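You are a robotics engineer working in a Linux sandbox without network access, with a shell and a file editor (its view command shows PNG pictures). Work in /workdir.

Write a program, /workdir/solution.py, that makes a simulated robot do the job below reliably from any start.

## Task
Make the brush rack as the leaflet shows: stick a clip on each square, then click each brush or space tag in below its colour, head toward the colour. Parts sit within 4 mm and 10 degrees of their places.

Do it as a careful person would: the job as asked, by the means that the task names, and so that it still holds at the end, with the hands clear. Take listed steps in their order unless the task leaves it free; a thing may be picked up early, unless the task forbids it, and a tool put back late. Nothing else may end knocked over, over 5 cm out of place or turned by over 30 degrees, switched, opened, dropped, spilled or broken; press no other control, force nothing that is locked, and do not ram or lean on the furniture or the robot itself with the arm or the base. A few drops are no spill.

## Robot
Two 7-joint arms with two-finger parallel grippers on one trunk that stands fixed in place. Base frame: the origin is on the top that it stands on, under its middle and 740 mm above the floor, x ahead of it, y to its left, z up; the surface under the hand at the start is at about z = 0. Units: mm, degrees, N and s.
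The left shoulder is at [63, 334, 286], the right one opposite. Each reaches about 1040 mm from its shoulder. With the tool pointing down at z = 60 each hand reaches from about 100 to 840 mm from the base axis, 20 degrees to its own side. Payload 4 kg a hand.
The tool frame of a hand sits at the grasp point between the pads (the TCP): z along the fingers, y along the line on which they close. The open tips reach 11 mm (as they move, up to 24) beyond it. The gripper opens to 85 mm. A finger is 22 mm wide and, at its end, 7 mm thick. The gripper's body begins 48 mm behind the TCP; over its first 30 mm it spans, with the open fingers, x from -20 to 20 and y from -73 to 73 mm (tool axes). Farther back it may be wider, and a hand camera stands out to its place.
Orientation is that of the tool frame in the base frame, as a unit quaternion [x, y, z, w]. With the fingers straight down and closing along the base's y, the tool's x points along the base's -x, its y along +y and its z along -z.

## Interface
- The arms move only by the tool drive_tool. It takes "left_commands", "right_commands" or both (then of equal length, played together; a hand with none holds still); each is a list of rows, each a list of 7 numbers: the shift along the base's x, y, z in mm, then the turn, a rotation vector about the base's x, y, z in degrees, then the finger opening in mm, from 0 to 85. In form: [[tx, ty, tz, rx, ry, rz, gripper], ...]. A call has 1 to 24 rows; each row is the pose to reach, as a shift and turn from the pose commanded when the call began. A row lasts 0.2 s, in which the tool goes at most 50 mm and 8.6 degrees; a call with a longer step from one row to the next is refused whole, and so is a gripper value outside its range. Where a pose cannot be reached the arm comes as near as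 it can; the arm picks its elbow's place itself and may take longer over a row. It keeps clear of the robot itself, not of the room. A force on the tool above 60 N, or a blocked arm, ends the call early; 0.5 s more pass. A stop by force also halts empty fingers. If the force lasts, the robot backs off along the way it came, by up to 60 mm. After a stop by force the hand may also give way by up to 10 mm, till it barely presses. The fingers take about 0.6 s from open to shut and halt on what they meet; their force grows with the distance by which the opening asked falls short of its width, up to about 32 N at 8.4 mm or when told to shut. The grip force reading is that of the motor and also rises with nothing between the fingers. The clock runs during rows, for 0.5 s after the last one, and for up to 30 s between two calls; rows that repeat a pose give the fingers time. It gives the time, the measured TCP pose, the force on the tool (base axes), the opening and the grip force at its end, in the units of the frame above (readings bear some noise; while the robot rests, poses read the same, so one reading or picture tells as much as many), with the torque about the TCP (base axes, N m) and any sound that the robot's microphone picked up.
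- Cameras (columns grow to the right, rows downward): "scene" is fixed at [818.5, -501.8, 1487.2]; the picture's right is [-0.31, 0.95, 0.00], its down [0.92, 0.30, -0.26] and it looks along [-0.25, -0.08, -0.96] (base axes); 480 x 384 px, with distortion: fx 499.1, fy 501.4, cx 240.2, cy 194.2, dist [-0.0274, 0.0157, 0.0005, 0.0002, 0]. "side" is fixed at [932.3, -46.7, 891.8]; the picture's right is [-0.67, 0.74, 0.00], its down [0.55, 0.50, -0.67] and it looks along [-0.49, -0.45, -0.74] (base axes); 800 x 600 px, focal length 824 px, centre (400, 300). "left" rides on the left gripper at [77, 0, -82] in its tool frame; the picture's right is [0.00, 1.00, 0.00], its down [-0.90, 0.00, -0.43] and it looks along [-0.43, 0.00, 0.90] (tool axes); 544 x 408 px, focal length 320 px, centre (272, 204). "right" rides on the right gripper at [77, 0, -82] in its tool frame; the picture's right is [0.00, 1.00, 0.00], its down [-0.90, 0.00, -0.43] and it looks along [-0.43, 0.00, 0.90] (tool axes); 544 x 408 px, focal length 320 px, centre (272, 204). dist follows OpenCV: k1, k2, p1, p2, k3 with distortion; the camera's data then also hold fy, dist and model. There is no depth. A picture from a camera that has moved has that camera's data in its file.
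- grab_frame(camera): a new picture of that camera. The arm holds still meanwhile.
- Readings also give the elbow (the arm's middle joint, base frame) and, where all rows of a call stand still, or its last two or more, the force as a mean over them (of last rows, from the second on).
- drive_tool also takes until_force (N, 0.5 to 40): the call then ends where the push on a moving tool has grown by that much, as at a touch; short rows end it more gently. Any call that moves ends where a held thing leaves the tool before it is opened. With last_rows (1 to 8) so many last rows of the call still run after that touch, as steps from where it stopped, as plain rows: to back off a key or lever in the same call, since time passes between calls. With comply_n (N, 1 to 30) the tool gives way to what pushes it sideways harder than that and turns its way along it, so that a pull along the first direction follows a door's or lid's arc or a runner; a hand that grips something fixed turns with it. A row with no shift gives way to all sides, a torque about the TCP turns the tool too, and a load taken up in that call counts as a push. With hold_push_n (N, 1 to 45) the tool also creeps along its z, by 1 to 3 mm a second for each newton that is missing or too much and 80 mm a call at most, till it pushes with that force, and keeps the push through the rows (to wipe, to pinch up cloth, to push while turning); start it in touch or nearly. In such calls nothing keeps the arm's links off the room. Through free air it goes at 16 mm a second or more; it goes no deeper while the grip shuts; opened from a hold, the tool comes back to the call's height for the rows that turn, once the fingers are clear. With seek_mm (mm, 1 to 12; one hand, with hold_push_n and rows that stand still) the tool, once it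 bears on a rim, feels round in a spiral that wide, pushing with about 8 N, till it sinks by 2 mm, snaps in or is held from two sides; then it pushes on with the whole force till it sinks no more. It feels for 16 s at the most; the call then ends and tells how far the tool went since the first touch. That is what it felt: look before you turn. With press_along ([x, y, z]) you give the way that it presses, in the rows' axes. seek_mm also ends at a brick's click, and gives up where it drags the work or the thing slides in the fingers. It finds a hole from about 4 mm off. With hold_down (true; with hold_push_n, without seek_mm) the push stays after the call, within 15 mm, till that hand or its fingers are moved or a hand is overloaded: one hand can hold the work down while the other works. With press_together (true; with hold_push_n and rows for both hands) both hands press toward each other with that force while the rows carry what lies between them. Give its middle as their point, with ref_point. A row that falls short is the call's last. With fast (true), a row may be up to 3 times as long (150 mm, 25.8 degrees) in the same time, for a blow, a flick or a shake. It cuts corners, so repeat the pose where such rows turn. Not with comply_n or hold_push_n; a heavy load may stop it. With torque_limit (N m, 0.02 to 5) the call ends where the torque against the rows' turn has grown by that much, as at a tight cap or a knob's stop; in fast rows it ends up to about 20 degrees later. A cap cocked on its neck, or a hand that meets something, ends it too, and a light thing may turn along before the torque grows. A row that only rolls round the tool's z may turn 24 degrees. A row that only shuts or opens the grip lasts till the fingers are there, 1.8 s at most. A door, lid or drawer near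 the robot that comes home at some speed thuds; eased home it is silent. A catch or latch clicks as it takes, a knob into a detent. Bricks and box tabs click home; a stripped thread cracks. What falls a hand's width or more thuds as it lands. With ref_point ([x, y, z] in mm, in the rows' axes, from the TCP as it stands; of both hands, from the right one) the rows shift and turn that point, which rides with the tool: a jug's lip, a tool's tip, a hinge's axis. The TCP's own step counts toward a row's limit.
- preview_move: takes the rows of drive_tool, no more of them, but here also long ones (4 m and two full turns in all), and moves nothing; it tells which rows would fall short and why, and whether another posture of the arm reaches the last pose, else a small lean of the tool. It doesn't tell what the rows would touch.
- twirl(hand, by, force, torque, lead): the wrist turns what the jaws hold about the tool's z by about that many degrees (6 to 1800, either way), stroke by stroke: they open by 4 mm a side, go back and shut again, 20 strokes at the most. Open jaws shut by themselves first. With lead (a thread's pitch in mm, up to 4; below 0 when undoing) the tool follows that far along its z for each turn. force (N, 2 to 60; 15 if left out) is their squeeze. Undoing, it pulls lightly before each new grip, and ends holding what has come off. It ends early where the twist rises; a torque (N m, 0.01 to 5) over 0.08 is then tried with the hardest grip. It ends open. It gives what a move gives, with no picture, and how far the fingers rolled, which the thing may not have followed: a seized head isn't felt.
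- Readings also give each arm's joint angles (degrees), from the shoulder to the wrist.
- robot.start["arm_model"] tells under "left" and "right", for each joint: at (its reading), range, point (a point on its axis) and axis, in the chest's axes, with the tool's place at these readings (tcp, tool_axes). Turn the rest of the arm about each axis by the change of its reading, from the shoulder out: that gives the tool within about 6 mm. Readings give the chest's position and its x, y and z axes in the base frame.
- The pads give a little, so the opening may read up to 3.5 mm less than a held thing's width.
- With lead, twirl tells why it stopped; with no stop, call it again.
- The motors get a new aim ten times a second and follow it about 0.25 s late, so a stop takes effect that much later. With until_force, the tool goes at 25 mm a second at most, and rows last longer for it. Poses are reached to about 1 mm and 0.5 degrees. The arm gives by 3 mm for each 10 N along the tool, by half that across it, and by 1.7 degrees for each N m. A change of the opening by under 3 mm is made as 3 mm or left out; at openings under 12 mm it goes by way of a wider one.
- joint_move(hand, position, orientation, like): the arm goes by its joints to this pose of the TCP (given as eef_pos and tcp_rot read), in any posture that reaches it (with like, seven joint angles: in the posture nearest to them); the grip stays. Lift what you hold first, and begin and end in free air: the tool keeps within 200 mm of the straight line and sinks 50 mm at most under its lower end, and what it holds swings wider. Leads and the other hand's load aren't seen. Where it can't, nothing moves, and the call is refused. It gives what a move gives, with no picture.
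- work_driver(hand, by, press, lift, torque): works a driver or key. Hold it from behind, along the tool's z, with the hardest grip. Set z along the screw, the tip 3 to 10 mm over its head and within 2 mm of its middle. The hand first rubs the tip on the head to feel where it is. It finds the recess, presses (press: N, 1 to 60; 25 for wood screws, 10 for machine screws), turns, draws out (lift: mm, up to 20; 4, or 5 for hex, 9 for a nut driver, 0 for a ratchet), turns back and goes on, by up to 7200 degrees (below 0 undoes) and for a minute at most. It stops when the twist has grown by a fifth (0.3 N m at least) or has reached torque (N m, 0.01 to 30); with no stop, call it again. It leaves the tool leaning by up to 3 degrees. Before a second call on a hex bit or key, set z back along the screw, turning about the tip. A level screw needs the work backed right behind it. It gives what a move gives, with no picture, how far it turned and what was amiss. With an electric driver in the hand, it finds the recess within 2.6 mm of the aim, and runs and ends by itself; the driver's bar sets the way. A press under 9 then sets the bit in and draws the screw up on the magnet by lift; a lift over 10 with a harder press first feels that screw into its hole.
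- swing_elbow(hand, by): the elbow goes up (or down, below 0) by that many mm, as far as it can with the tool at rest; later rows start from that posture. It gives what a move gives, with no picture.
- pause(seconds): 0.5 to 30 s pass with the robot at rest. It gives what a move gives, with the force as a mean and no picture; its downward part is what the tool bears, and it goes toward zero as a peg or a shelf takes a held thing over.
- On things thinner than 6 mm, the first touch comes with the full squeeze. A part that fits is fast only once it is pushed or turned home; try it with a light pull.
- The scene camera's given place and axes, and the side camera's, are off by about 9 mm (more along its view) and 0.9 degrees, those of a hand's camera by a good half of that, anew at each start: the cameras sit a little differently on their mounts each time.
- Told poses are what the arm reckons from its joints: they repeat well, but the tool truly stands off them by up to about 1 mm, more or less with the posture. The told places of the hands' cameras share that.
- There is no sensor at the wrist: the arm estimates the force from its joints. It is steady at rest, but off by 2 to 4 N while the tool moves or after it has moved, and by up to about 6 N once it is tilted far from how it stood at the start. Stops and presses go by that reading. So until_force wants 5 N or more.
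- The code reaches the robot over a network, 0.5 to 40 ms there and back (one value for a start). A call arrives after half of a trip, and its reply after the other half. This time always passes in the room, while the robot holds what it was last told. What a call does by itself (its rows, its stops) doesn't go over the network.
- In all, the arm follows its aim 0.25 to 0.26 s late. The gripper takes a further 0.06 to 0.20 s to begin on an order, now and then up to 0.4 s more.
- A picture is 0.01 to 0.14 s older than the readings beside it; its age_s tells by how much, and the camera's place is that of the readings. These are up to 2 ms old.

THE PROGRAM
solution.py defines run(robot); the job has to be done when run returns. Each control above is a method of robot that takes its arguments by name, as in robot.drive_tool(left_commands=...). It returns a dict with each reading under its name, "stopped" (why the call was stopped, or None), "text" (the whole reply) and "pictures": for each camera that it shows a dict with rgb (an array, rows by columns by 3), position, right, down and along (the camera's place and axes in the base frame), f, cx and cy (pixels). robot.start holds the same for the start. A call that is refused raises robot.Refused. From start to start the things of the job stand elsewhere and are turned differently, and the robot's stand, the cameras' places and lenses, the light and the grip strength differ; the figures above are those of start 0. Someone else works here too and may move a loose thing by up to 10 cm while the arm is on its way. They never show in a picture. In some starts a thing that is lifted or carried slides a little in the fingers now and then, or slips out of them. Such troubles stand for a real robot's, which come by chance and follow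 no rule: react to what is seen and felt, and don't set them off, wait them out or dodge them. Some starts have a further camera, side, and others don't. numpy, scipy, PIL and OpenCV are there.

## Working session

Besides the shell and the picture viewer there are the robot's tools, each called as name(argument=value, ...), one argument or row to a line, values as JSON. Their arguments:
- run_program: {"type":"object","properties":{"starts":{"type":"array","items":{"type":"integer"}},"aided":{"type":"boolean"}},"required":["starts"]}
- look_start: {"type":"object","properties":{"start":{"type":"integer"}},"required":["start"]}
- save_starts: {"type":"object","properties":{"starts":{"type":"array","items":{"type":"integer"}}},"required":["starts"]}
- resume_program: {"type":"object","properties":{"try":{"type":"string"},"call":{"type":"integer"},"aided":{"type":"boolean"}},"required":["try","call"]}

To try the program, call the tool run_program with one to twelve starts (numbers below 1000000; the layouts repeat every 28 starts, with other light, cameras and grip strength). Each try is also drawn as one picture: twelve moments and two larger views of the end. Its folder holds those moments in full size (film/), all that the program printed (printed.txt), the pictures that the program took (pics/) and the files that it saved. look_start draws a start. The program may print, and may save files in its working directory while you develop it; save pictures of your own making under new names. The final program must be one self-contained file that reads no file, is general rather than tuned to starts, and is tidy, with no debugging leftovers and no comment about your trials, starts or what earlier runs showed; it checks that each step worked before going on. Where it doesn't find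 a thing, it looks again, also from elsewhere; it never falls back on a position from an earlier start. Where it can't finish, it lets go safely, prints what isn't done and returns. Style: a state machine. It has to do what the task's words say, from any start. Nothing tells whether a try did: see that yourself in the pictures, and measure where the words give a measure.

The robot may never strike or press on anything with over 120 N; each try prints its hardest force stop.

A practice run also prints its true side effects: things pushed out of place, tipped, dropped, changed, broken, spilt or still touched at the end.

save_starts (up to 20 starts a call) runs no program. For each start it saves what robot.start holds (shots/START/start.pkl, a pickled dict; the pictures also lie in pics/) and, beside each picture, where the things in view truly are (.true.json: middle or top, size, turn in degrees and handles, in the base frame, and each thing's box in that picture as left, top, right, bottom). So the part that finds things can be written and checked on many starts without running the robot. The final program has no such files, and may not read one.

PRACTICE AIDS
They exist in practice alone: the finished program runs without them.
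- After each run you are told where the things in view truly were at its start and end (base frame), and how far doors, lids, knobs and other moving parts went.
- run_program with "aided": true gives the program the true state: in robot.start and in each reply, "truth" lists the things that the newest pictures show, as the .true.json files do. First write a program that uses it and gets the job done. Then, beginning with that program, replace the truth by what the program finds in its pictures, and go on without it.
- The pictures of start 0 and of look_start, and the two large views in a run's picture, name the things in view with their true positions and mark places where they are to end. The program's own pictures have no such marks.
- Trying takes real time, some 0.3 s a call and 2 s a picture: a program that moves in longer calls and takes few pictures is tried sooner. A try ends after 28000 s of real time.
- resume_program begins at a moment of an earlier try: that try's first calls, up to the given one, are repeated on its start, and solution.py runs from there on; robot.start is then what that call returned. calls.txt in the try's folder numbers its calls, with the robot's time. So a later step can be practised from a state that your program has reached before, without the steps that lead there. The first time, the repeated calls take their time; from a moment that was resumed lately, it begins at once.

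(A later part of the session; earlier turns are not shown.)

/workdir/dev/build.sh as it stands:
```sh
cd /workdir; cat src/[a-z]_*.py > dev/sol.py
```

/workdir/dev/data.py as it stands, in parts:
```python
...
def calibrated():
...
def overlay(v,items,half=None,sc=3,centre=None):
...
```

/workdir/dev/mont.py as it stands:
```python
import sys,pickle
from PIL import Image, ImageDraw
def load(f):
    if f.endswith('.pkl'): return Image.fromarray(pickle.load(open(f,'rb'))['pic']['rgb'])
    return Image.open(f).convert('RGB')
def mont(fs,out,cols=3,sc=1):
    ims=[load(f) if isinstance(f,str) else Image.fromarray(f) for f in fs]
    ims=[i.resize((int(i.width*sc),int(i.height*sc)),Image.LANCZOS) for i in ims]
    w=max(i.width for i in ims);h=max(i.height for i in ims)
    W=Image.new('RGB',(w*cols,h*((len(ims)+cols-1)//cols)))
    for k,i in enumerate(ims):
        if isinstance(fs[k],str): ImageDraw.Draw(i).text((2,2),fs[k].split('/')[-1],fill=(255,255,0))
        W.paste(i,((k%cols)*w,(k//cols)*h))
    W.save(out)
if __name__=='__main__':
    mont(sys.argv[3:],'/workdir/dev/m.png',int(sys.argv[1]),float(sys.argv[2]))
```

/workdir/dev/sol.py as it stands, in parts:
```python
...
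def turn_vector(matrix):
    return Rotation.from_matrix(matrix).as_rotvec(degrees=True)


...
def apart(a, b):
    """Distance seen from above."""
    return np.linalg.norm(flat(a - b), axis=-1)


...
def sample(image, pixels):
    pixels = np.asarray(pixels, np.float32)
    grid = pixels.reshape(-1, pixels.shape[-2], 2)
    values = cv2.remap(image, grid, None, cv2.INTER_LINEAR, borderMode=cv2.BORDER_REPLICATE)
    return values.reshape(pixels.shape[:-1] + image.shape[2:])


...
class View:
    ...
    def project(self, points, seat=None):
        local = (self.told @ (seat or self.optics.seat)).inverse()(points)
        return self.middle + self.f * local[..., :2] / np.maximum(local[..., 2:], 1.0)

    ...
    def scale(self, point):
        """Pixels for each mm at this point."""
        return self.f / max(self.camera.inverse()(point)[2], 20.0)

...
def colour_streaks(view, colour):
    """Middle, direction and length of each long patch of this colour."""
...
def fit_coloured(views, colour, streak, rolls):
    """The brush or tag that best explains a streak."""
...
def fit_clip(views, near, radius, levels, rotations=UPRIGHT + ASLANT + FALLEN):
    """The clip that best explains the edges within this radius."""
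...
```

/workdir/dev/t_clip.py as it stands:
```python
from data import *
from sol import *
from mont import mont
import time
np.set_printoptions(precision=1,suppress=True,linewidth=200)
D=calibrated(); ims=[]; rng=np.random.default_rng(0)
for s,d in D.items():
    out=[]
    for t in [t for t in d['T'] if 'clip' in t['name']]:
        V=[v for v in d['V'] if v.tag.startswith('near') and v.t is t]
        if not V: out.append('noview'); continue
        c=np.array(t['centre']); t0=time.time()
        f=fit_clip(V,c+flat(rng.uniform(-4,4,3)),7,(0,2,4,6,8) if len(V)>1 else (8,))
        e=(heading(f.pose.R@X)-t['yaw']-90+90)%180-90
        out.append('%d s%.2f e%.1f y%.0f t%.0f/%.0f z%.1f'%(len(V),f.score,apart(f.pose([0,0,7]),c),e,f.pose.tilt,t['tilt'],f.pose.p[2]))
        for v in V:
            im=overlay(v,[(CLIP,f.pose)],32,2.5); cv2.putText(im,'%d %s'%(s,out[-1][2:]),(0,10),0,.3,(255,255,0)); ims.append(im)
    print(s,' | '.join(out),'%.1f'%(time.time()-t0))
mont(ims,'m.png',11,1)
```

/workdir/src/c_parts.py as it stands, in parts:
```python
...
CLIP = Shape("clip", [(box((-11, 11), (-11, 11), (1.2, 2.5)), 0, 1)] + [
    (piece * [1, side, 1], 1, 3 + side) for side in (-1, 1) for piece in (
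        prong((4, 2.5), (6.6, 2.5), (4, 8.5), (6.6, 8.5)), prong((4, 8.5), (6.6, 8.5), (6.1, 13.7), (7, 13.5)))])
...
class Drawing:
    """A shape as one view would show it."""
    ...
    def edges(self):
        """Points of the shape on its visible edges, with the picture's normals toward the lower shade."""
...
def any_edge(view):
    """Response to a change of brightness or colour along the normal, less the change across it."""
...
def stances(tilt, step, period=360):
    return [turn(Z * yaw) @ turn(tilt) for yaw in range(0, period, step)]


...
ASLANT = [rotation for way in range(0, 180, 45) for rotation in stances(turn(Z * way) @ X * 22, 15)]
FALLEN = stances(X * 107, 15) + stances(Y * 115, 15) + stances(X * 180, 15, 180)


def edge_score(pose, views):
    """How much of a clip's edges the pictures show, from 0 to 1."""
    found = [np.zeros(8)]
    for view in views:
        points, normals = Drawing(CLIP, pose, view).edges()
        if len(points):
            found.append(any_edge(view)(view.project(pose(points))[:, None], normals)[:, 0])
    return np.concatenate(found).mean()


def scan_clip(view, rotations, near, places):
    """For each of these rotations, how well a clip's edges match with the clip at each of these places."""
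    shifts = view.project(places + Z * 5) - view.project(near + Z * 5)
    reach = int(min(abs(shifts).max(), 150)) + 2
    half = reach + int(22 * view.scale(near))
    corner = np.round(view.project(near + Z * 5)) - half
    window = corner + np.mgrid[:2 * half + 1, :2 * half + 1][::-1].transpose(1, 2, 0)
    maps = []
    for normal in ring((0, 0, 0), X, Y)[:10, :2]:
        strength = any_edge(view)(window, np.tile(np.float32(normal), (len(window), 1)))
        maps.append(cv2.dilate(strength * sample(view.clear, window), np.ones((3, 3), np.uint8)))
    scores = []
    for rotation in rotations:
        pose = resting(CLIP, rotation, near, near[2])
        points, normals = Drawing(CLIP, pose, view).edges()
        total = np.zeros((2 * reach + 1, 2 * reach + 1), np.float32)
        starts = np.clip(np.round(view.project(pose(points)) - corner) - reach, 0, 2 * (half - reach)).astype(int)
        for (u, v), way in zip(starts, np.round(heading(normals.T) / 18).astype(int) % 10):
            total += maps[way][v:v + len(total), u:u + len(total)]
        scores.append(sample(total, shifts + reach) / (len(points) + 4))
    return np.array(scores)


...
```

View /workdir/dev/m.png

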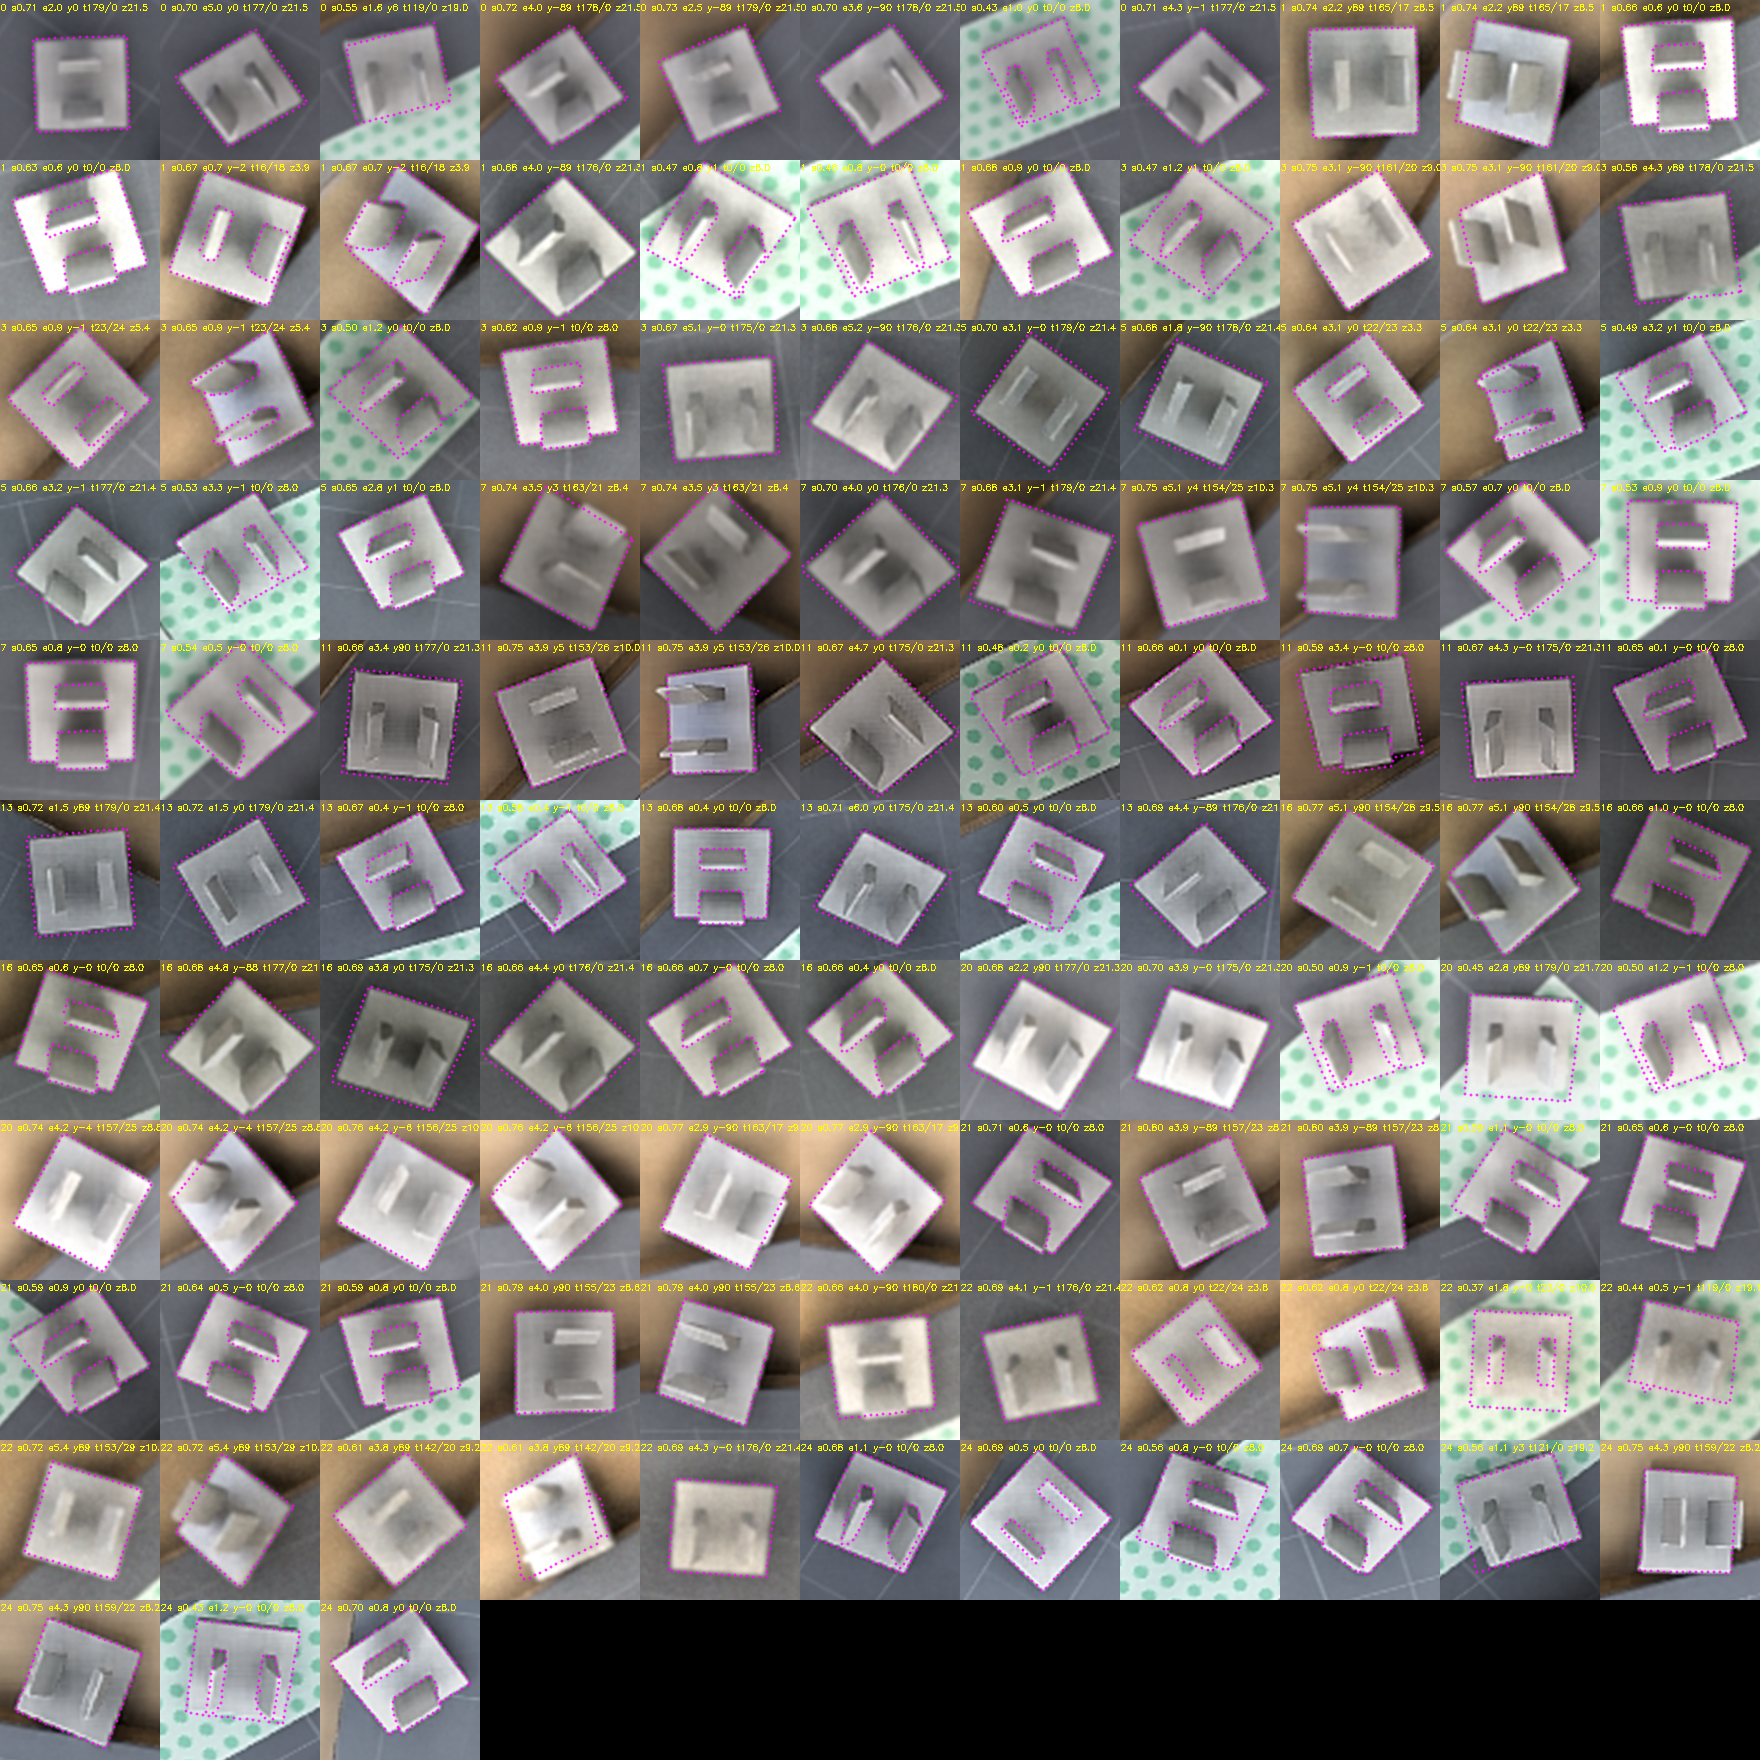

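```bash
cd /workdir && python - <<'E'
s=open('src/c_parts.py').read()
a=s.index('def edge_score'); b=s.index('def scan_clip')
s=s[:a]+'''def edge_score(pose, views):
    """How much of a clip's edges the pictures show beyond chance: about 0 for none, 0.5 for all."""
    scores = []
    for view in views:
        points, normals = Drawing(CLIP, pose, view).edges()
        found = any_edge(view)(view.project(pose(points))[:, None], normals) if len(points) else CHANCE
        scores.append(np.sum(found - CHANCE) / view.scale(pose.p) / 64)
    return np.mean(scores)


'''+s[b:]
s=s.replace('''        scores.append(sample(total, shifts + reach) / (len(points) + 4))''','''        scores.append((sample(total, shifts + reach) - 1.3 * CHANCE * len(points)) / view.scale(near))''')
s=s.replace('''FALLEN = stances(X * 107''','''CHANCE = 0.17
FALLEN = stances(X * 107''')
open('src/c_parts.py','w').write(s)
E
cd dev; sh build.sh; python t_clip.py
```

```text
0 1 s0.48 e0.5 y1 t0/0 z8.0 | 1 s0.47 e0.8 y1 t0/0 z8.0 | 1 s0.34 e0.6 y0 t0/0 z8.0 | 1 s0.47 e0.5 y0 t0/0 z8.0 | 1 s0.46 e0.7 y1 t0/0 z8.0 | 1 s0.49 e0.4 y0 t0/0 z8.0 | 1 s0.29 e1.0 y0 t0/0 z8.0 | 1 s0.48 e0.6 y-0 t0/0 z8.0 0.2
1 2 s0.47 e0.6 y-3 t16/17 z4.9 | 1 s0.49 e0.6 y0 t0/0 z8.0 | 1 s0.45 e0.6 y0 t0/0 z8.0 | 2 s0.49 e0.8 y-2 t17/18 z3.9 | 1 s0.48 e0.6 y-0 t0/0 z8.0 | 1 s0.31 e0.8 y1 t0/0 z8.0 | 1 s0.32 e0.8 y-0 t0/0 z8.0 | 1 s0.49 e0.9 y0 t0/0 z8.0 0.2
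3 1 s0.31 e1.2 y1 t0/0 z8.0 | 2 s0.45 e0.8 y-2 t20/20 z5.1 | 1 s0.38 e0.6 y-1 t0/0 z8.0 | 2 s0.45 e0.9 y-0 t24/24 z5.4 | 1 s0.33 e1.2 y0 t0/0 z8.0 | 1 s0.46 e0.9 y-1 t0/0 z8.0 | 1 s0.41 e1.2 y-0 t0/0 z8.0 | 1 s0.46 e1.2 y0 t0/0 z8.0 0.2
5 1 s0.50 e3.6 y-0 t0/0 z8.0 | 1 s0.48 e3.0 y-0 t0/0 z8.0 | 2 s0.46 e3.1 y0 t22/23 z3.3 | 1 s0.33 e3.2 y0 t0/0 z8.0 | 1 s0.48 e2.6 y-0 t0/0 z8.0 | 1 s0.36 e3.3 y-1 t0/0 z8.0 | 1 s0.47 e2.8 y1 t0/0 z8.0 | noview 0.2
7 2 s0.44 e1.0 y2 t21/21 z4.8 | 1 s0.46 e1.4 y-0 t0/0 z8.0 | 1 s0.44 e1.2 y-0 t0/0 z8.0 | 2 s0.48 e1.1 y4 t25/25 z7.0 | 1 s0.40 e0.7 y0 t0/0 z8.0 | 1 s0.35 e0.9 y0 t0/0 z8.0 | 1 s0.47 e0.8 y-0 t0/0 z8.0 | 1 s0.37 e0.5 y-0 t0/0 z8.0 0.2
11 1 s0.49 e0.6 y-0 t0/0 z8.0 | 2 s0.51 e0.7 y5 t27/26 z6.6 | 1 s0.46 e0.6 y0 t0/0 z8.0 | 1 s0.31 e0.2 y0 t0/0 z8.0 | 1 s0.50 e0.1 y0 t0/0 z8.0 | 1 s0.42 e3.4 y-0 t0/0 z8.0 | 1 s0.47 e0.2 y0 t0/0 z8.0 | 1 s0.47 e0.1 y-0 t0/0 z8.0 0.2
13 1 s0.48 e0.5 y-0 t0/0 z8.0 | 1 s0.52 e0.5 y0 t0/0 z8.0 | 1 s0.49 e0.4 y-1 t0/0 z8.0 | 1 s0.40 e0.4 y-1 t0/0 z8.0 | 1 s0.51 e0.4 y0 t0/0 z8.0 | 1 s0.43 e0.5 y0 t0/0 z8.0 | 1 s0.43 e0.5 y0 t0/0 z8.0 | 1 s0.44 e0.7 y0 t0/0 z8.0 0.2
16 2 s0.49 e0.5 y4 t27/28 z6.2 | 1 s0.49 e1.0 y-0 t0/0 z8.0 | 1 s0.48 e0.6 y-0 t0/0 z8.0 | 1 s0.48 e0.7 y0 t0/0 z8.0 | 1 s0.47 e1.1 y0 t0/0 z8.0 | 1 s0.46 e0.2 y-0 t0/0 z8.0 | 1 s0.48 e0.7 y-0 t0/0 z8.0 | 1 s0.48 e0.4 y0 t0/0 z8.0 0.2
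20 1 s0.46 e0.8 y-0 t0/0 z8.0 | 1 s0.46 e1.1 y-1 t0/0 z8.0 | 1 s0.34 e0.9 y-1 t0/0 z8.0 | 1 s0.27 e1.1 y0 t0/0 z8.0 | 1 s0.36 e1.2 y-1 t0/0 z8.0 | 2 s0.45 e0.9 y-4 t23/25 z5.5 | 2 s0.44 e0.9 y-5 t24/25 z6.9 | 2 s0.45 e1.2 y-2 t18/17 z5.6 0.4
21 1 s0.52 e0.6 y-0 t0/0 z8.0 | 2 s0.48 e0.4 y1 t22/23 z4.6 | 1 s0.42 e1.1 y-0 t0/0 z8.0 | 1 s0.47 e0.6 y-0 t0/0 z8.0 | 1 s0.41 e0.9 y0 t0/0 z8.0 | 1 s0.47 e0.5 y-0 t0/0 z8.0 | 1 s0.42 e0.8 y0 t0/0 z8.0 | 2 s0.48 e0.6 y3 t24/23 z5.2 0.4
22 1 s0.42 e0.3 y-0 t0/0 z8.0 | 1 s0.44 e0.2 y-1 t0/0 z8.0 | 2 s0.45 e0.8 y0 t22/24 z3.8 | 1 s0.22 e0.6 y-2 t0/0 z8.0 | 1 s0.28 e0.3 y0 t0/0 z8.0 | 2 s0.44 e1.0 y-7 t28/29 z6.8 | 2 s0.42 e1.2 y-0 t19/20 z4.4 | 1 s0.37 e0.1 y-1 t0/0 z8.0 0.2
24 1 s0.54 e1.1 y-0 t0/0 z8.0 | 1 s0.52 e0.5 y0 t0/0 z8.0 | 1 s0.39 e0.8 y-0 t0/0 z8.0 | 1 s0.51 e0.7 y-0 t0/0 z8.0 | 1 s0.38 e1.0 y1 t0/0 z8.0 | 2 s0.47 e0.3 y-0 t23/22 z4.9 | 1 s0.27 e1.2 y-0 t0/0 z8.0 | 1 s0.52 e0.8 y0 t0/0 z8.0 0.2
```

View /workdir/dev/m.png

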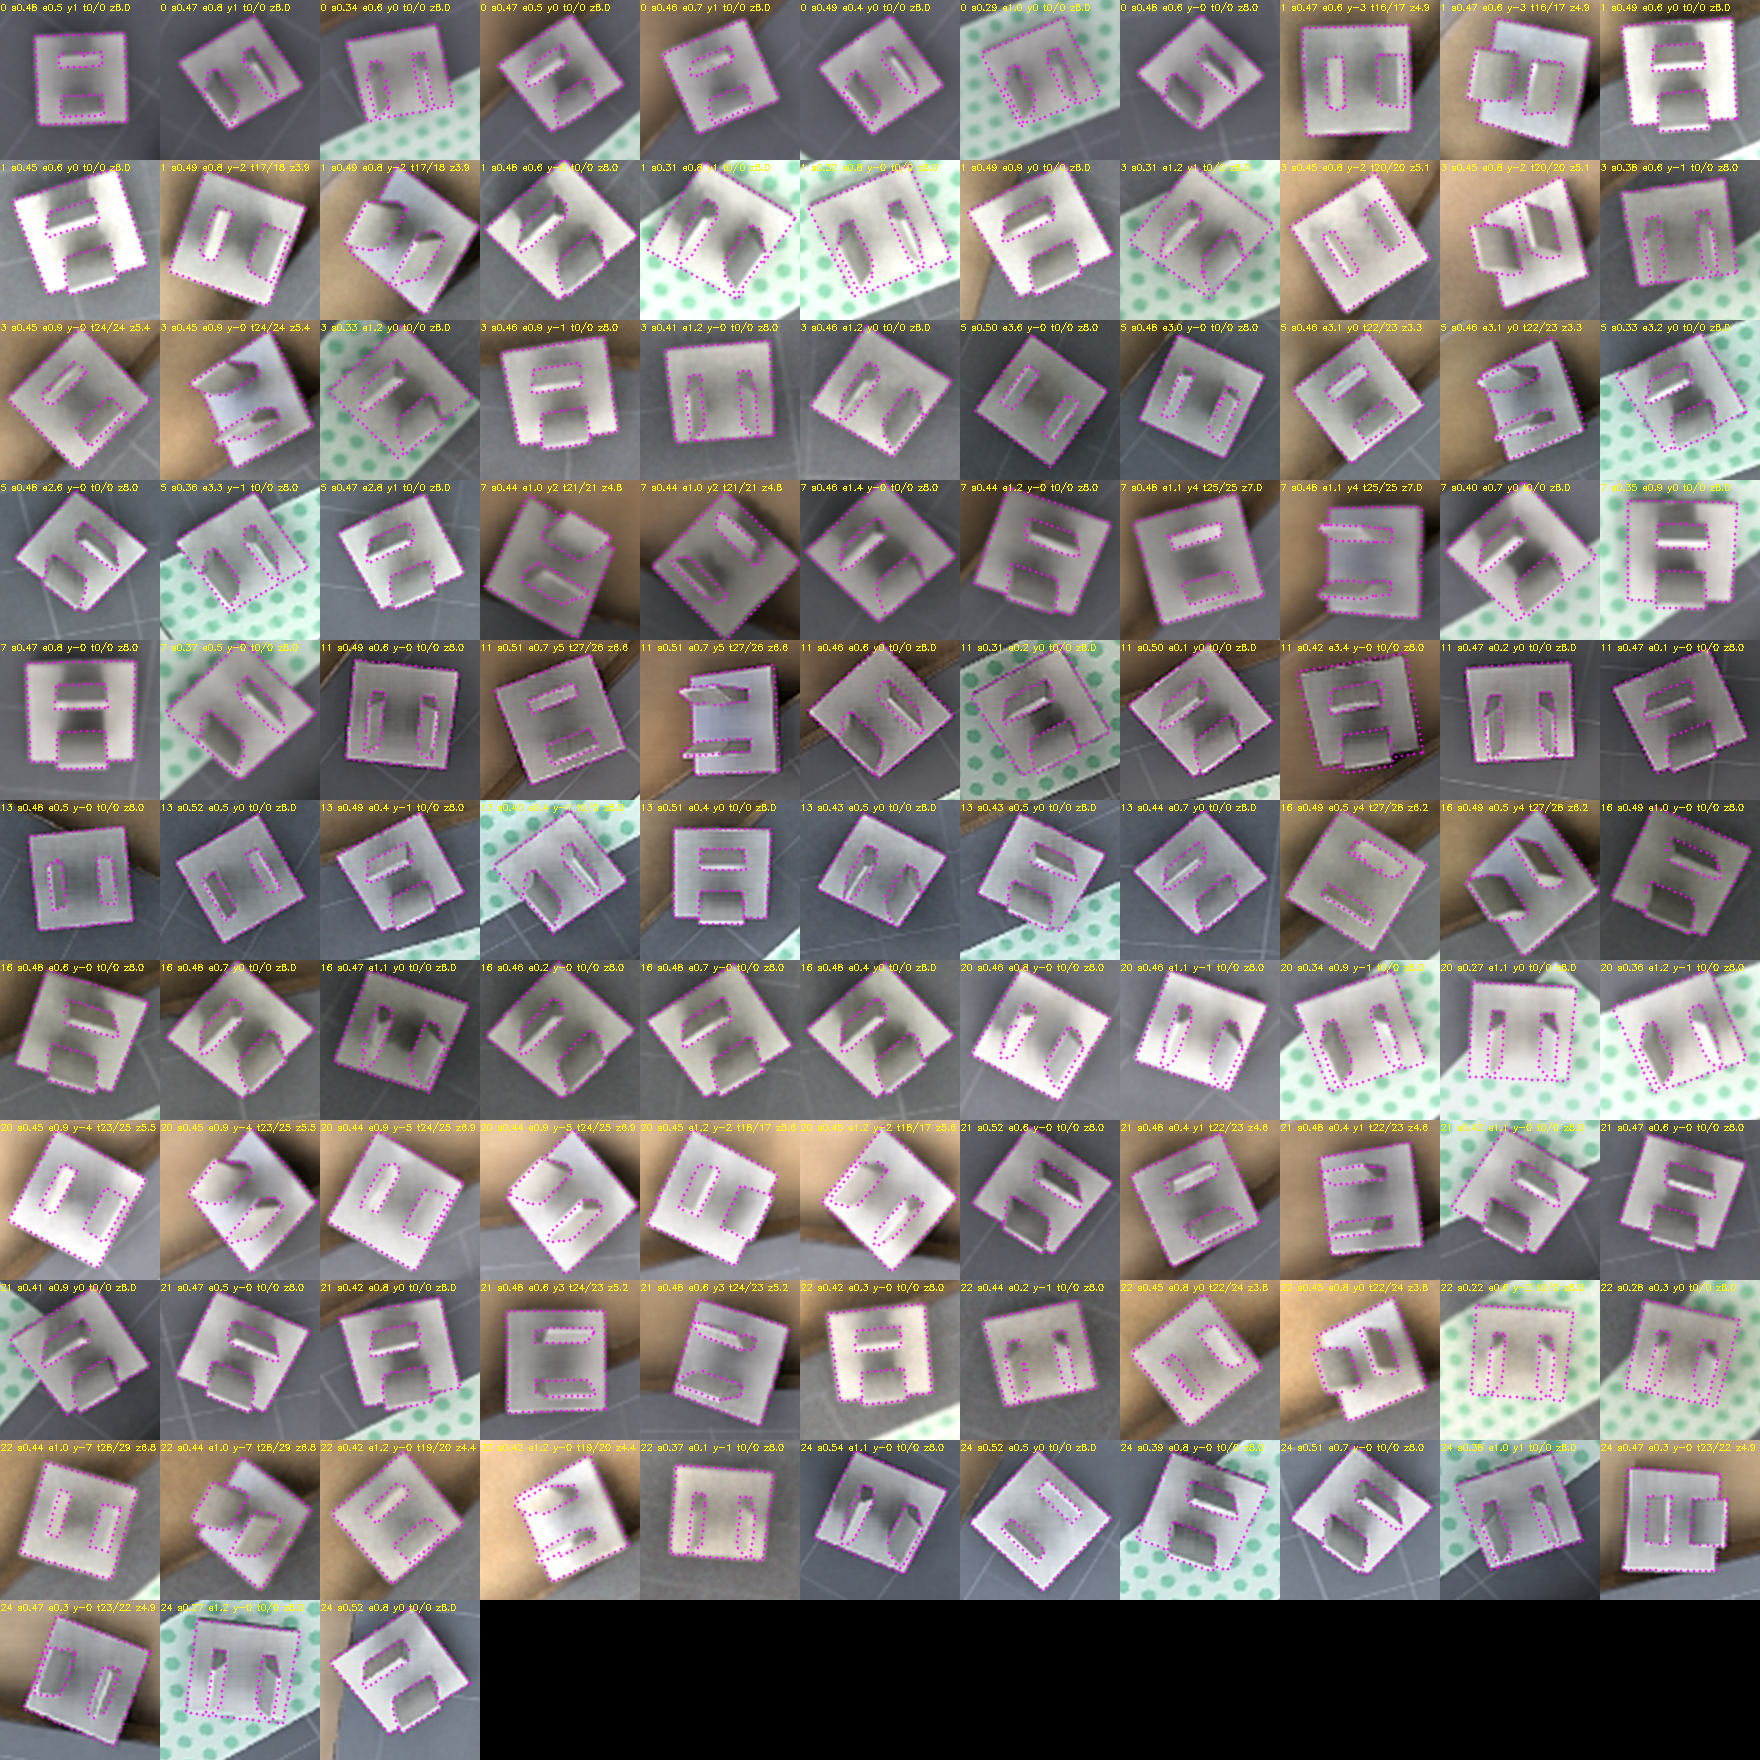

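```bash
cd /workdir/dev; cat > t_x.py <<'E'
from data import *
from sol import *
np.set_printoptions(precision=1,suppress=True,linewidth=200)
D=calibrated()
for s,d in D.items():
    f=[t for t in d['T'] if 'frame' in t['name']][0]
    print(s,'frame',d['frame'].p-f['centre'],d['op'].seat.p,turn_vector(d['op'].seat.R),len([v for v in d['V'] if v.tag=='cal']))
    if s in (5,7,20):
      for t in [t for t in d['T'] if 'clip' in t['name']]:
        V=[v for v in d['V'] if v.tag.startswith('near') and v.t is t]
        if not V: continue
        c=np.array(t['centre'])
        f=fit_clip(V,c,7,(0,2,4,6,8) if len(V)>1 else (8,))
        print('    ',c,f.pose([0,0,7])-c)
E
python t_x.py
cat > t_col.py <<'E'
from data import *
from sol import *
from mont import mont
import time
np.set_printoptions(precision=1,suppress=True,linewidth=200)
D=calibrated(); ims=[]
for s,d in D.items():
    out=[]
    for t in [t for t in d['T'] if 'clip' not in t['name'] and 'frame' not in t['name']]:
        V=[v for v in d['V'] if v.tag.startswith('near') and v.t is t]
        if not V: out.append('noview'); continue
        c=np.array(t['centre']); t0=time.time()
        K=[(col,k) for col in d['op'].colours for k in colour_streaks(V[0],col) if apart(k[0],c)<25]
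        F=[fit_coloured(V,col,k,(0,45,-45,90,-90,135,-135,180) if len(V)>1 else (0,)) for col,k in K]
        if not F: out.append('NONE'); continue
        f=max(F,key=lambda f:f.score)
        out.append('%d s%.2f t%.0f/%.0f z%.1f (%.1fs)'%(len(V),f.score,f.pose.tilt,t['tilt'],f.pose.p[2],time.time()-t0))
        if len(V)>1 or f.score<.8:
          for v in V:
            im=overlay(v,[(f.shape,f.pose)],130,1); cv2.putText(im,'%d %s'%(s,out[-1][2:]),(0,10),0,.4,(255,255,0)); ims.append(im)
    print(s,' | '.join(out))
mont(ims,'m.png',7,1)
E
python t_col.py
```

```text
0 frame [-0.2 -0.2  2. ] [ 0.6 -3.8 -7.8] [-0.4 -0.3 -0.1] 5
1 frame [0.2 0.8 2. ] [-2.   1.5 10.2] [0.1 0.4 0.2] 5
3 frame [ 0.9 -1.2  2. ] [-1.1  1.4  0.8] [ 0.1 -0.8  0.5] 5
5 frame [-0.2  2.9  2. ] [3.2 0.4 4.1] [0.5 0.1 0.3] 5
     [  393. -1035.    15.] [ 0.6  3.5 -0. ]
     [ 530. -887.   15.] [0.2 3.  0. ]
     [ 557. -710.   11.] [-0.4  3.1 -1.4]
     [ 508. -518.   15.] [-1.3  3.  -0. ]
     [ 517. -421.   15.] [-1.5  2.1  0. ]
     [ 512. -556.   15.] [-1.2  3.1  0. ]
     [ 507. -259.   15.] [-2.4  1.4  0. ]
7 frame [-0.4  0.5  2. ] [-1.3  1.9  8.2] [ 0.3 -0.4  0.6] 5
     [  328. -1083.    11.] [-1.  -0.1  0.3]
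     [ 454. -931.   15.] [-1.2 -0.6  0. ]
     [ 532. -876.   15.] [-1.2 -0.3  0. ]
     [ 546. -768.   13.] [-0.7 -0.8  0.3]
     [ 519. -615.   15.] [-0.6 -0.3  0. ]
     [ 487. -673.   15.] [-0.8 -0.4  0. ]
     [ 449. -289.   15.] [-0.5 -0.6  0. ]
     [ 480. -719.   15.] [-0.5 -0.2  0. ]
11 frame [ 0.1 -0.4  2. ] [-0.7  1.7  2.1] [-0.2  0.3 -0.7] 5
13 frame [ 0.1 -0.4  2. ] [ -1.9   3.3 -11.1] [0.1 0.  0.3] 5
16 frame [0.8 0.5 2. ] [-7.1 -0.9  6.2] [-0.   0.2  0.5] 5
20 frame [0.1 1.  2. ] [-2.   0.4  1.9] [-0.1  0.  -0.1] 5
     [  407. -1000.    15.] [-0.3  0.8  0. ]
     [ 507. -880.   15.] [ 0.   1.1 -0. ]
     [ 510. -760.   15.] [-0.1  0.9  0. ]
     [ 513. -829.   15.] [-0.1  1.1  0. ]
     [ 509. -485.   15.] [ 0.1  1.2 -0. ]
     [ 552. -695.   12.] [ 0.   0.9 -0. ]
     [ 551. -478.   13.] [0.3 0.8 0.3]
     [ 558. -358.   11.] [0.5 1.  1.3]
21 frame [ 0.2 -0.7  2. ] [-1.6 -3.8 -0.6] [ 0.4  0.2 -0.1] 5
22 frame [-0.6 -0.9  2. ] [ -1.    4.4 -11.3] [ 0.3 -0.2  0.1] 5
24 frame [-0.3  0.   2. ] [-3.9 -2.8 -1.3] [-0.4  0.  -0. ] 5
0 1 s0.88 t2/2 z7.6 (0.1s) | 1 s0.86 t0/0 z8.0 (0.0s) | 1 s0.88 t3/1 z9.7 (0.0s) | 1 s0.91 t0/0 z8.0 (0.1s) | 1 s0.86 t0/0 z8.0 (0.0s) | 1 s0.88 t7/5 z5.2 (0.0s) | noview
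1 1 s0.90 t0/0 z8.0 (0.0s) | 1 s0.78 t0/0 z8.0 (0.0s) | 1 s0.89 t0/0 z8.0 (0.1s) | 1 s0.91 t0/0 z8.0 (0.0s) | 1 s0.84 t0/0 z8.0 (0.0s) | 2 s0.86 t16/13 z7.6 (0.2s) | 1 s0.90 t0/0 z8.0 (0.1s)
3 1 s0.90 t1/0 z10.1 (0.1s) | 1 s0.87 t0/0 z8.0 (0.0s) | 1 s0.86 t1/0 z10.4 (0.0s) | 1 s0.92 t0/0 z8.0 (0.1s) | 1 s0.88 t6/0 z6.8 (0.0s) | 1 s0.91 t0/0 z8.0 (0.0s) | 1 s0.91 t0/0 z8.0 (0.0s)
5 noview | 1 s0.86 t0/0 z8.0 (0.0s) | 1 s0.89 t0/0 z8.0 (0.0s) | noview | 1 s0.84 t0/0 z8.0 (0.0s) | 1 s0.88 t4/1 z7.4 (0.1s) | noview
7 1 s0.91 t1/0 z10.5 (0.1s) | 1 s0.80 t0/0 z8.0 (0.0s) | 1 s0.86 t7/5 z8.5 (0.1s) | 1 s0.91 t0/0 z8.0 (0.1s) | 1 s0.88 t0/0 z8.0 (0.1s) | 2 s0.86 t14/13 z5.6 (0.3s) | 1 s0.91 t0/0 z8.0 (0.1s)
11 1 s0.91 t0/0 z8.0 (0.1s) | 1 s0.89 t0/0 z8.0 (0.1s) | 1 s0.92 t3/0 z10.2 (0.1s) | 1 s0.90 t0/0 z8.0 (0.1s) | 1 s0.86 t0/0 z8.0 (0.1s) | 1 s0.87 t6/5 z6.3 (0.1s) | 1 s0.91 t0/0 z8.0 (0.1s)
13 1 s0.91 t0/0 z8.0 (0.1s) | 1 s0.91 t0/0 z8.0 (0.1s) | 1 s0.89 t0/0 z8.0 (0.1s) | 1 s0.92 t0/0 z8.0 (0.1s) | 1 s0.89 t0/0 z8.0 (0.1s) | 1 s0.88 t6/5 z5.8 (0.1s) | 1 s0.79 t4/0 z1.9 (0.1s)
16 1 s0.81 t0/0 z8.0 (0.1s) | 1 s0.79 t0/0 z8.0 (0.0s) | 1 s0.87 t11/0 z9.7 (0.1s) | 1 s0.90 t0/0 z8.0 (0.1s) | 1 s0.82 t0/0 z8.0 (0.1s) | 2 s0.84 t36/35 z6.2 (0.3s) | 1 s0.88 t0/0 z8.0 (0.1s)
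20 1 s0.88 t0/0 z8.0 (0.1s) | 1 s0.76 t0/0 z8.0 (0.1s) | 1 s0.85 t2/0 z9.4 (0.1s) | 1 s0.89 t0/0 z8.0 (0.1s) | 1 s0.87 t0/0 z8.0 (0.0s) | 2 s0.84 t34/29 z6.8 (0.3s) | 1 s0.87 t0/0 z8.0 (0.1s)
21 1 s0.91 t0/0 z8.0 (0.1s) | 1 s0.87 t0/0 z8.0 (0.1s) | 1 s0.90 t1/0 z10.5 (0.1s) | 1 s0.91 t0/0 z8.0 (0.1s) | 2 s0.82 t20/15 z8.0 (0.2s) | 2 s0.89 t173/173 z18.1 (0.3s) | 1 s0.91 t0/0 z8.0 (0.1s)
22 1 s0.84 t0/0 z8.0 (0.1s) | 2 s0.76 t32/28 z4.7 (0.2s) | 1 s0.85 t2/0 z9.6 (0.1s) | 1 s0.90 t0/0 z8.0 (0.1s) | 1 s0.83 t0/0 z8.0 (0.0s) | 1 s0.85 t3/0 z8.4 (0.1s) | 1 s0.90 t0/0 z8.0 (0.1s)
24 1 s0.90 t0/0 z8.0 (0.1s) | 1 s0.75 t0/0 z8.0 (0.1s) | 1 s0.86 t6/5 z8.0 (0.1s) | 1 s0.91 t0/0 z8.0 (0.1s) | 1 s0.84 t0/0 z8.0 (0.0s) | 1 s0.88 t5/2 z7.5 (0.1s) | 1 s0.75 t4/0 z1.4 (0.1s)
```

View /workdir/dev/m.png

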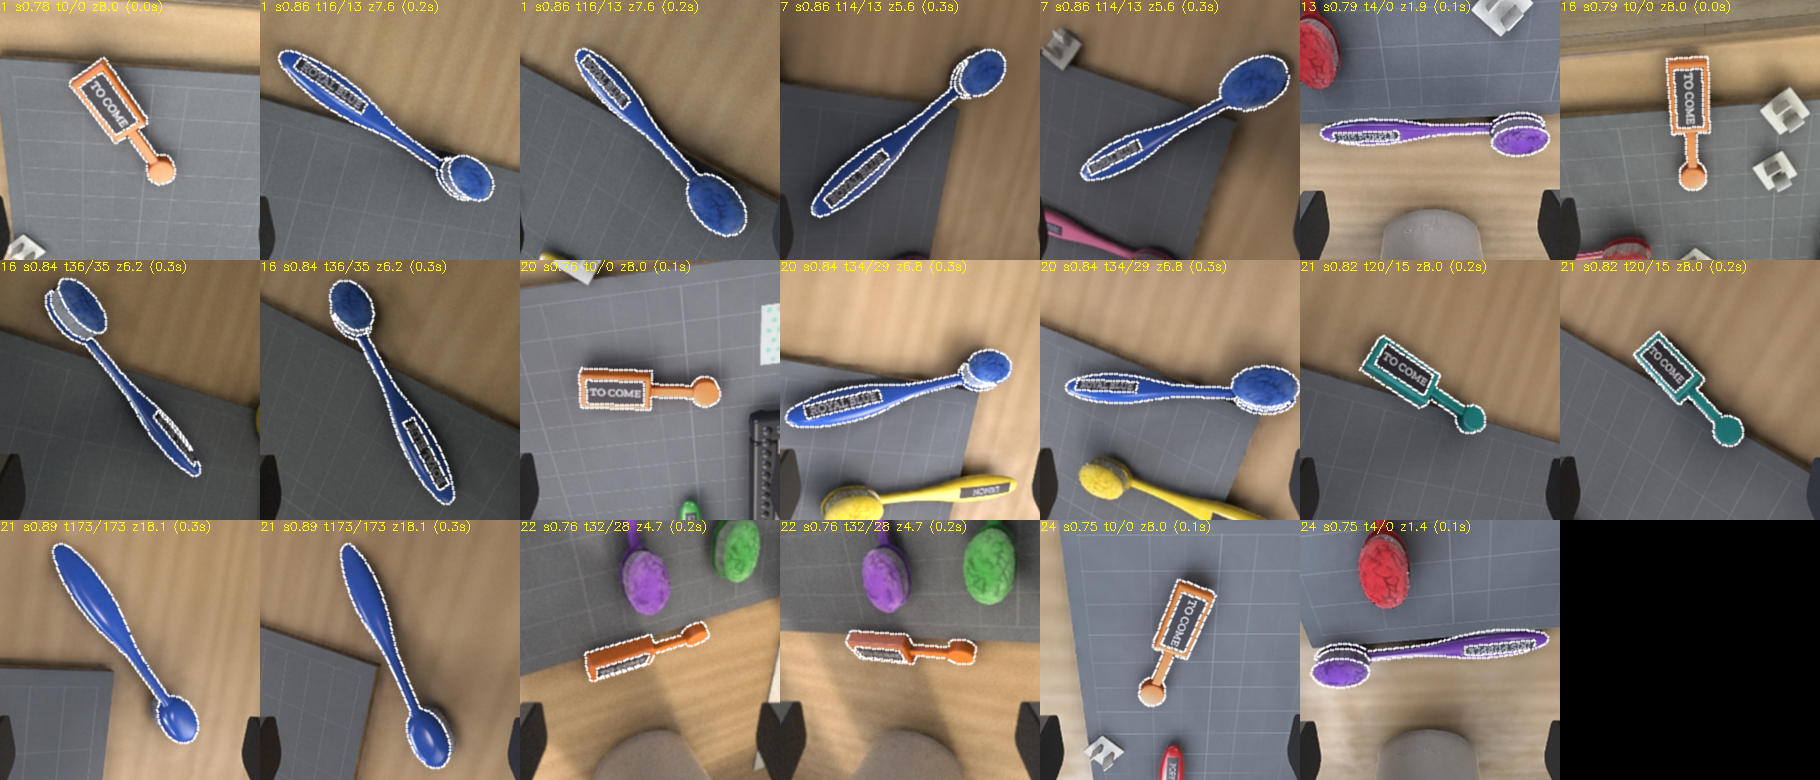

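```bash
cd /workdir/dev; cat truth.py; ls ../shots | tr '\n' ' '; python - <<'E'
import pickle,numpy as np,json
np.set_printoptions(precision=1,suppress=True,linewidth=200)
for s in (0,5,13):
    st=pickle.load(open(f'/workdir/shots/{s}/start.pkl','rb'))
    if s==0: print(st.keys()); print(json.dumps(st['arm_model']['right'])); print(st['text'])
    print(s,st['chest position'],st['chest axes'],st['left_eef_pos'],st['right_eef_pos'],st['right_joint angles'],[j['point'] for j in st['arm_model']['right']['joints']] if 'joints' in st['arm_model']['right'] else '')
E
```

```text
import json,glob,pickle,numpy as np
def things(s):
    out=[]
    for f in glob.glob(f'/workdir/shots/{s}/pics/*.true.json'):
        for t in json.load(open(f))['things']:
            if not any(o['name']==t['name'] and o.get('centre')==t.get('centre') for o in out): out.append(t)
    return out
if __name__=='__main__':
    from collections import Counter
    for s in range(28):
        T=things(s); d=pickle.load(open(f'/workdir/shots/{s}/start.pkl','rb'))
        print(s,dict(Counter(t['name'] for t in T)),list(d['pictures']),d['left_eef_pos'],d['right_eef_pos'],d['chest position'])
        for t in T:
            if 'frame' in t['name']: print('    ',t['centre'],t['yaw'],t['size'])
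0 1 10 11 12 13 14 15 16 17 18 19 2 20 21 22 23 24 25 26 27 3 4 5 6 7 8 9 dict_keys(['stopped', 'text', 'time_s', 'left_eef_pos', 'left_tcp_rot', 'left_contact_force', 'left_wrist_torque', 'left_gripper_width', 'left_grip_force', 'left_joint angles', 'left_elbow', 'right_eef_pos', 'right_tcp_rot', 'right_contact_force', 'right_wrist_torque', 'right_gripper_width', 'right_grip_force', 'right_joint angles', 'right_elbow', 'chest position', 'chest axes', 'pictures', 'arm_model'])
{"at": [-56.95, 25.8, 23.22, 85.32, -10.45, 71.02, -98.49], "range": [[-175.0, 175.0], [-126.0, 126.0], [-175.0, 175.0], [2.0, 145.0], [-175.0, 175.0], [-117.0, 117.0], [-175.0, 175.0]], "point": [[60.0, -330.0, -128.3], [55.5, -332.9, 0.0], [100.1, -413.2, 189.4], [156.2, -488.6, 377.8], [191.4, -682.3, 308.9], [206.4, -781.3, 274.4], [206.5, -781.3, 107.0]], "axis": [[0.0, 0.0, 1.0], [0.8382, 0.5454, 0.0], [-0.2374, 0.3648, -0.9003], [0.9639, 0.2036, -0.1716], [-0.1396, 0.9353, 0.3253], [0.989, 0.1477, -0.0001], [0.0001, 0.0001, 1.0]], "slides": [false, false, false, false, false, false, false], "tcp": [206.5, -781.3, -35.1], "tool_axes": [[-1.0, -0.0002, 0.0001], [-0.0002, 1.0, -0.0001], [-0.0001, -0.0001, -1.0]]}
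time_s: 0.0
left_eef_pos: [579.4, -31.5, 265.5]
left_tcp_rot: [0.0, 1.0, 0.0, 0.0]
left_contact_force: [0.0, 0.0, 0.0]
left_wrist_torque: [0.0, 0.0, 0.0]
left_gripper_width: 85.3
left_grip_force: 0.1
left_joint angles: [33.2, 49.5, -4.8, 37.9, 3.6, 92.7, 143.8]
left_elbow: [330.0, 159.1, 559.9]
right_eef_pos: [206.5, -781.2, 250.8]
right_tcp_rot: [0.0, 1.0, 0.0, 0.0]
right_contact_force: [0.0, 0.0, 0.0]
right_wrist_torque: [0.0, 0.0, 0.0]
right_gripper_width: 85.3
right_grip_force: 0.0
right_joint angles: [-57.0, 25.8, 23.2, 85.3, -10.4, 71.0, -98.5]
right_elbow: [156.0, -489.0, 664.2]
chest position: [-0.0, -0.1, 285.6]
chest axes: [[1.0, -0.0002, 0.0], [0.0002, 1.0, 0.0], [0.0, 0.0, 1.0]]
0 [-0.0, -0.1, 285.6] [[1.0, -0.0002, 0.0], [0.0002, 1.0, 0.0], [0.0, 0.0, 1.0]] [579.4, -31.5, 265.5] [206.5, -781.2, 250.8] [-57.0, 25.8, 23.2, 85.3, -10.4, 71.0, -98.5] 
5 [-0.0, -0.0, 285.7] [[1.0, 0.0, 0.0], [0.0, 1.0, 0.0], [0.0, 0.0, 1.0]] [372.4, -48.7, 337.4] [453.2, -488.3, 257.4] [10.1, 21.6, 45.3, 95.0, -16.3, 70.1, -141.3] 
13 [0.0, 0.2, 285.7] [[1.0, 0.0, 0.0], [0.0, 1.0, 0.0], [0.0, 0.0, 1.0]] [450.4, -90.4, 262.3] [168.4, -662.6, 320.0] [-50.3, 5.9, 24.5, 98.3, -2.5, 76.3, -104.7] 
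```

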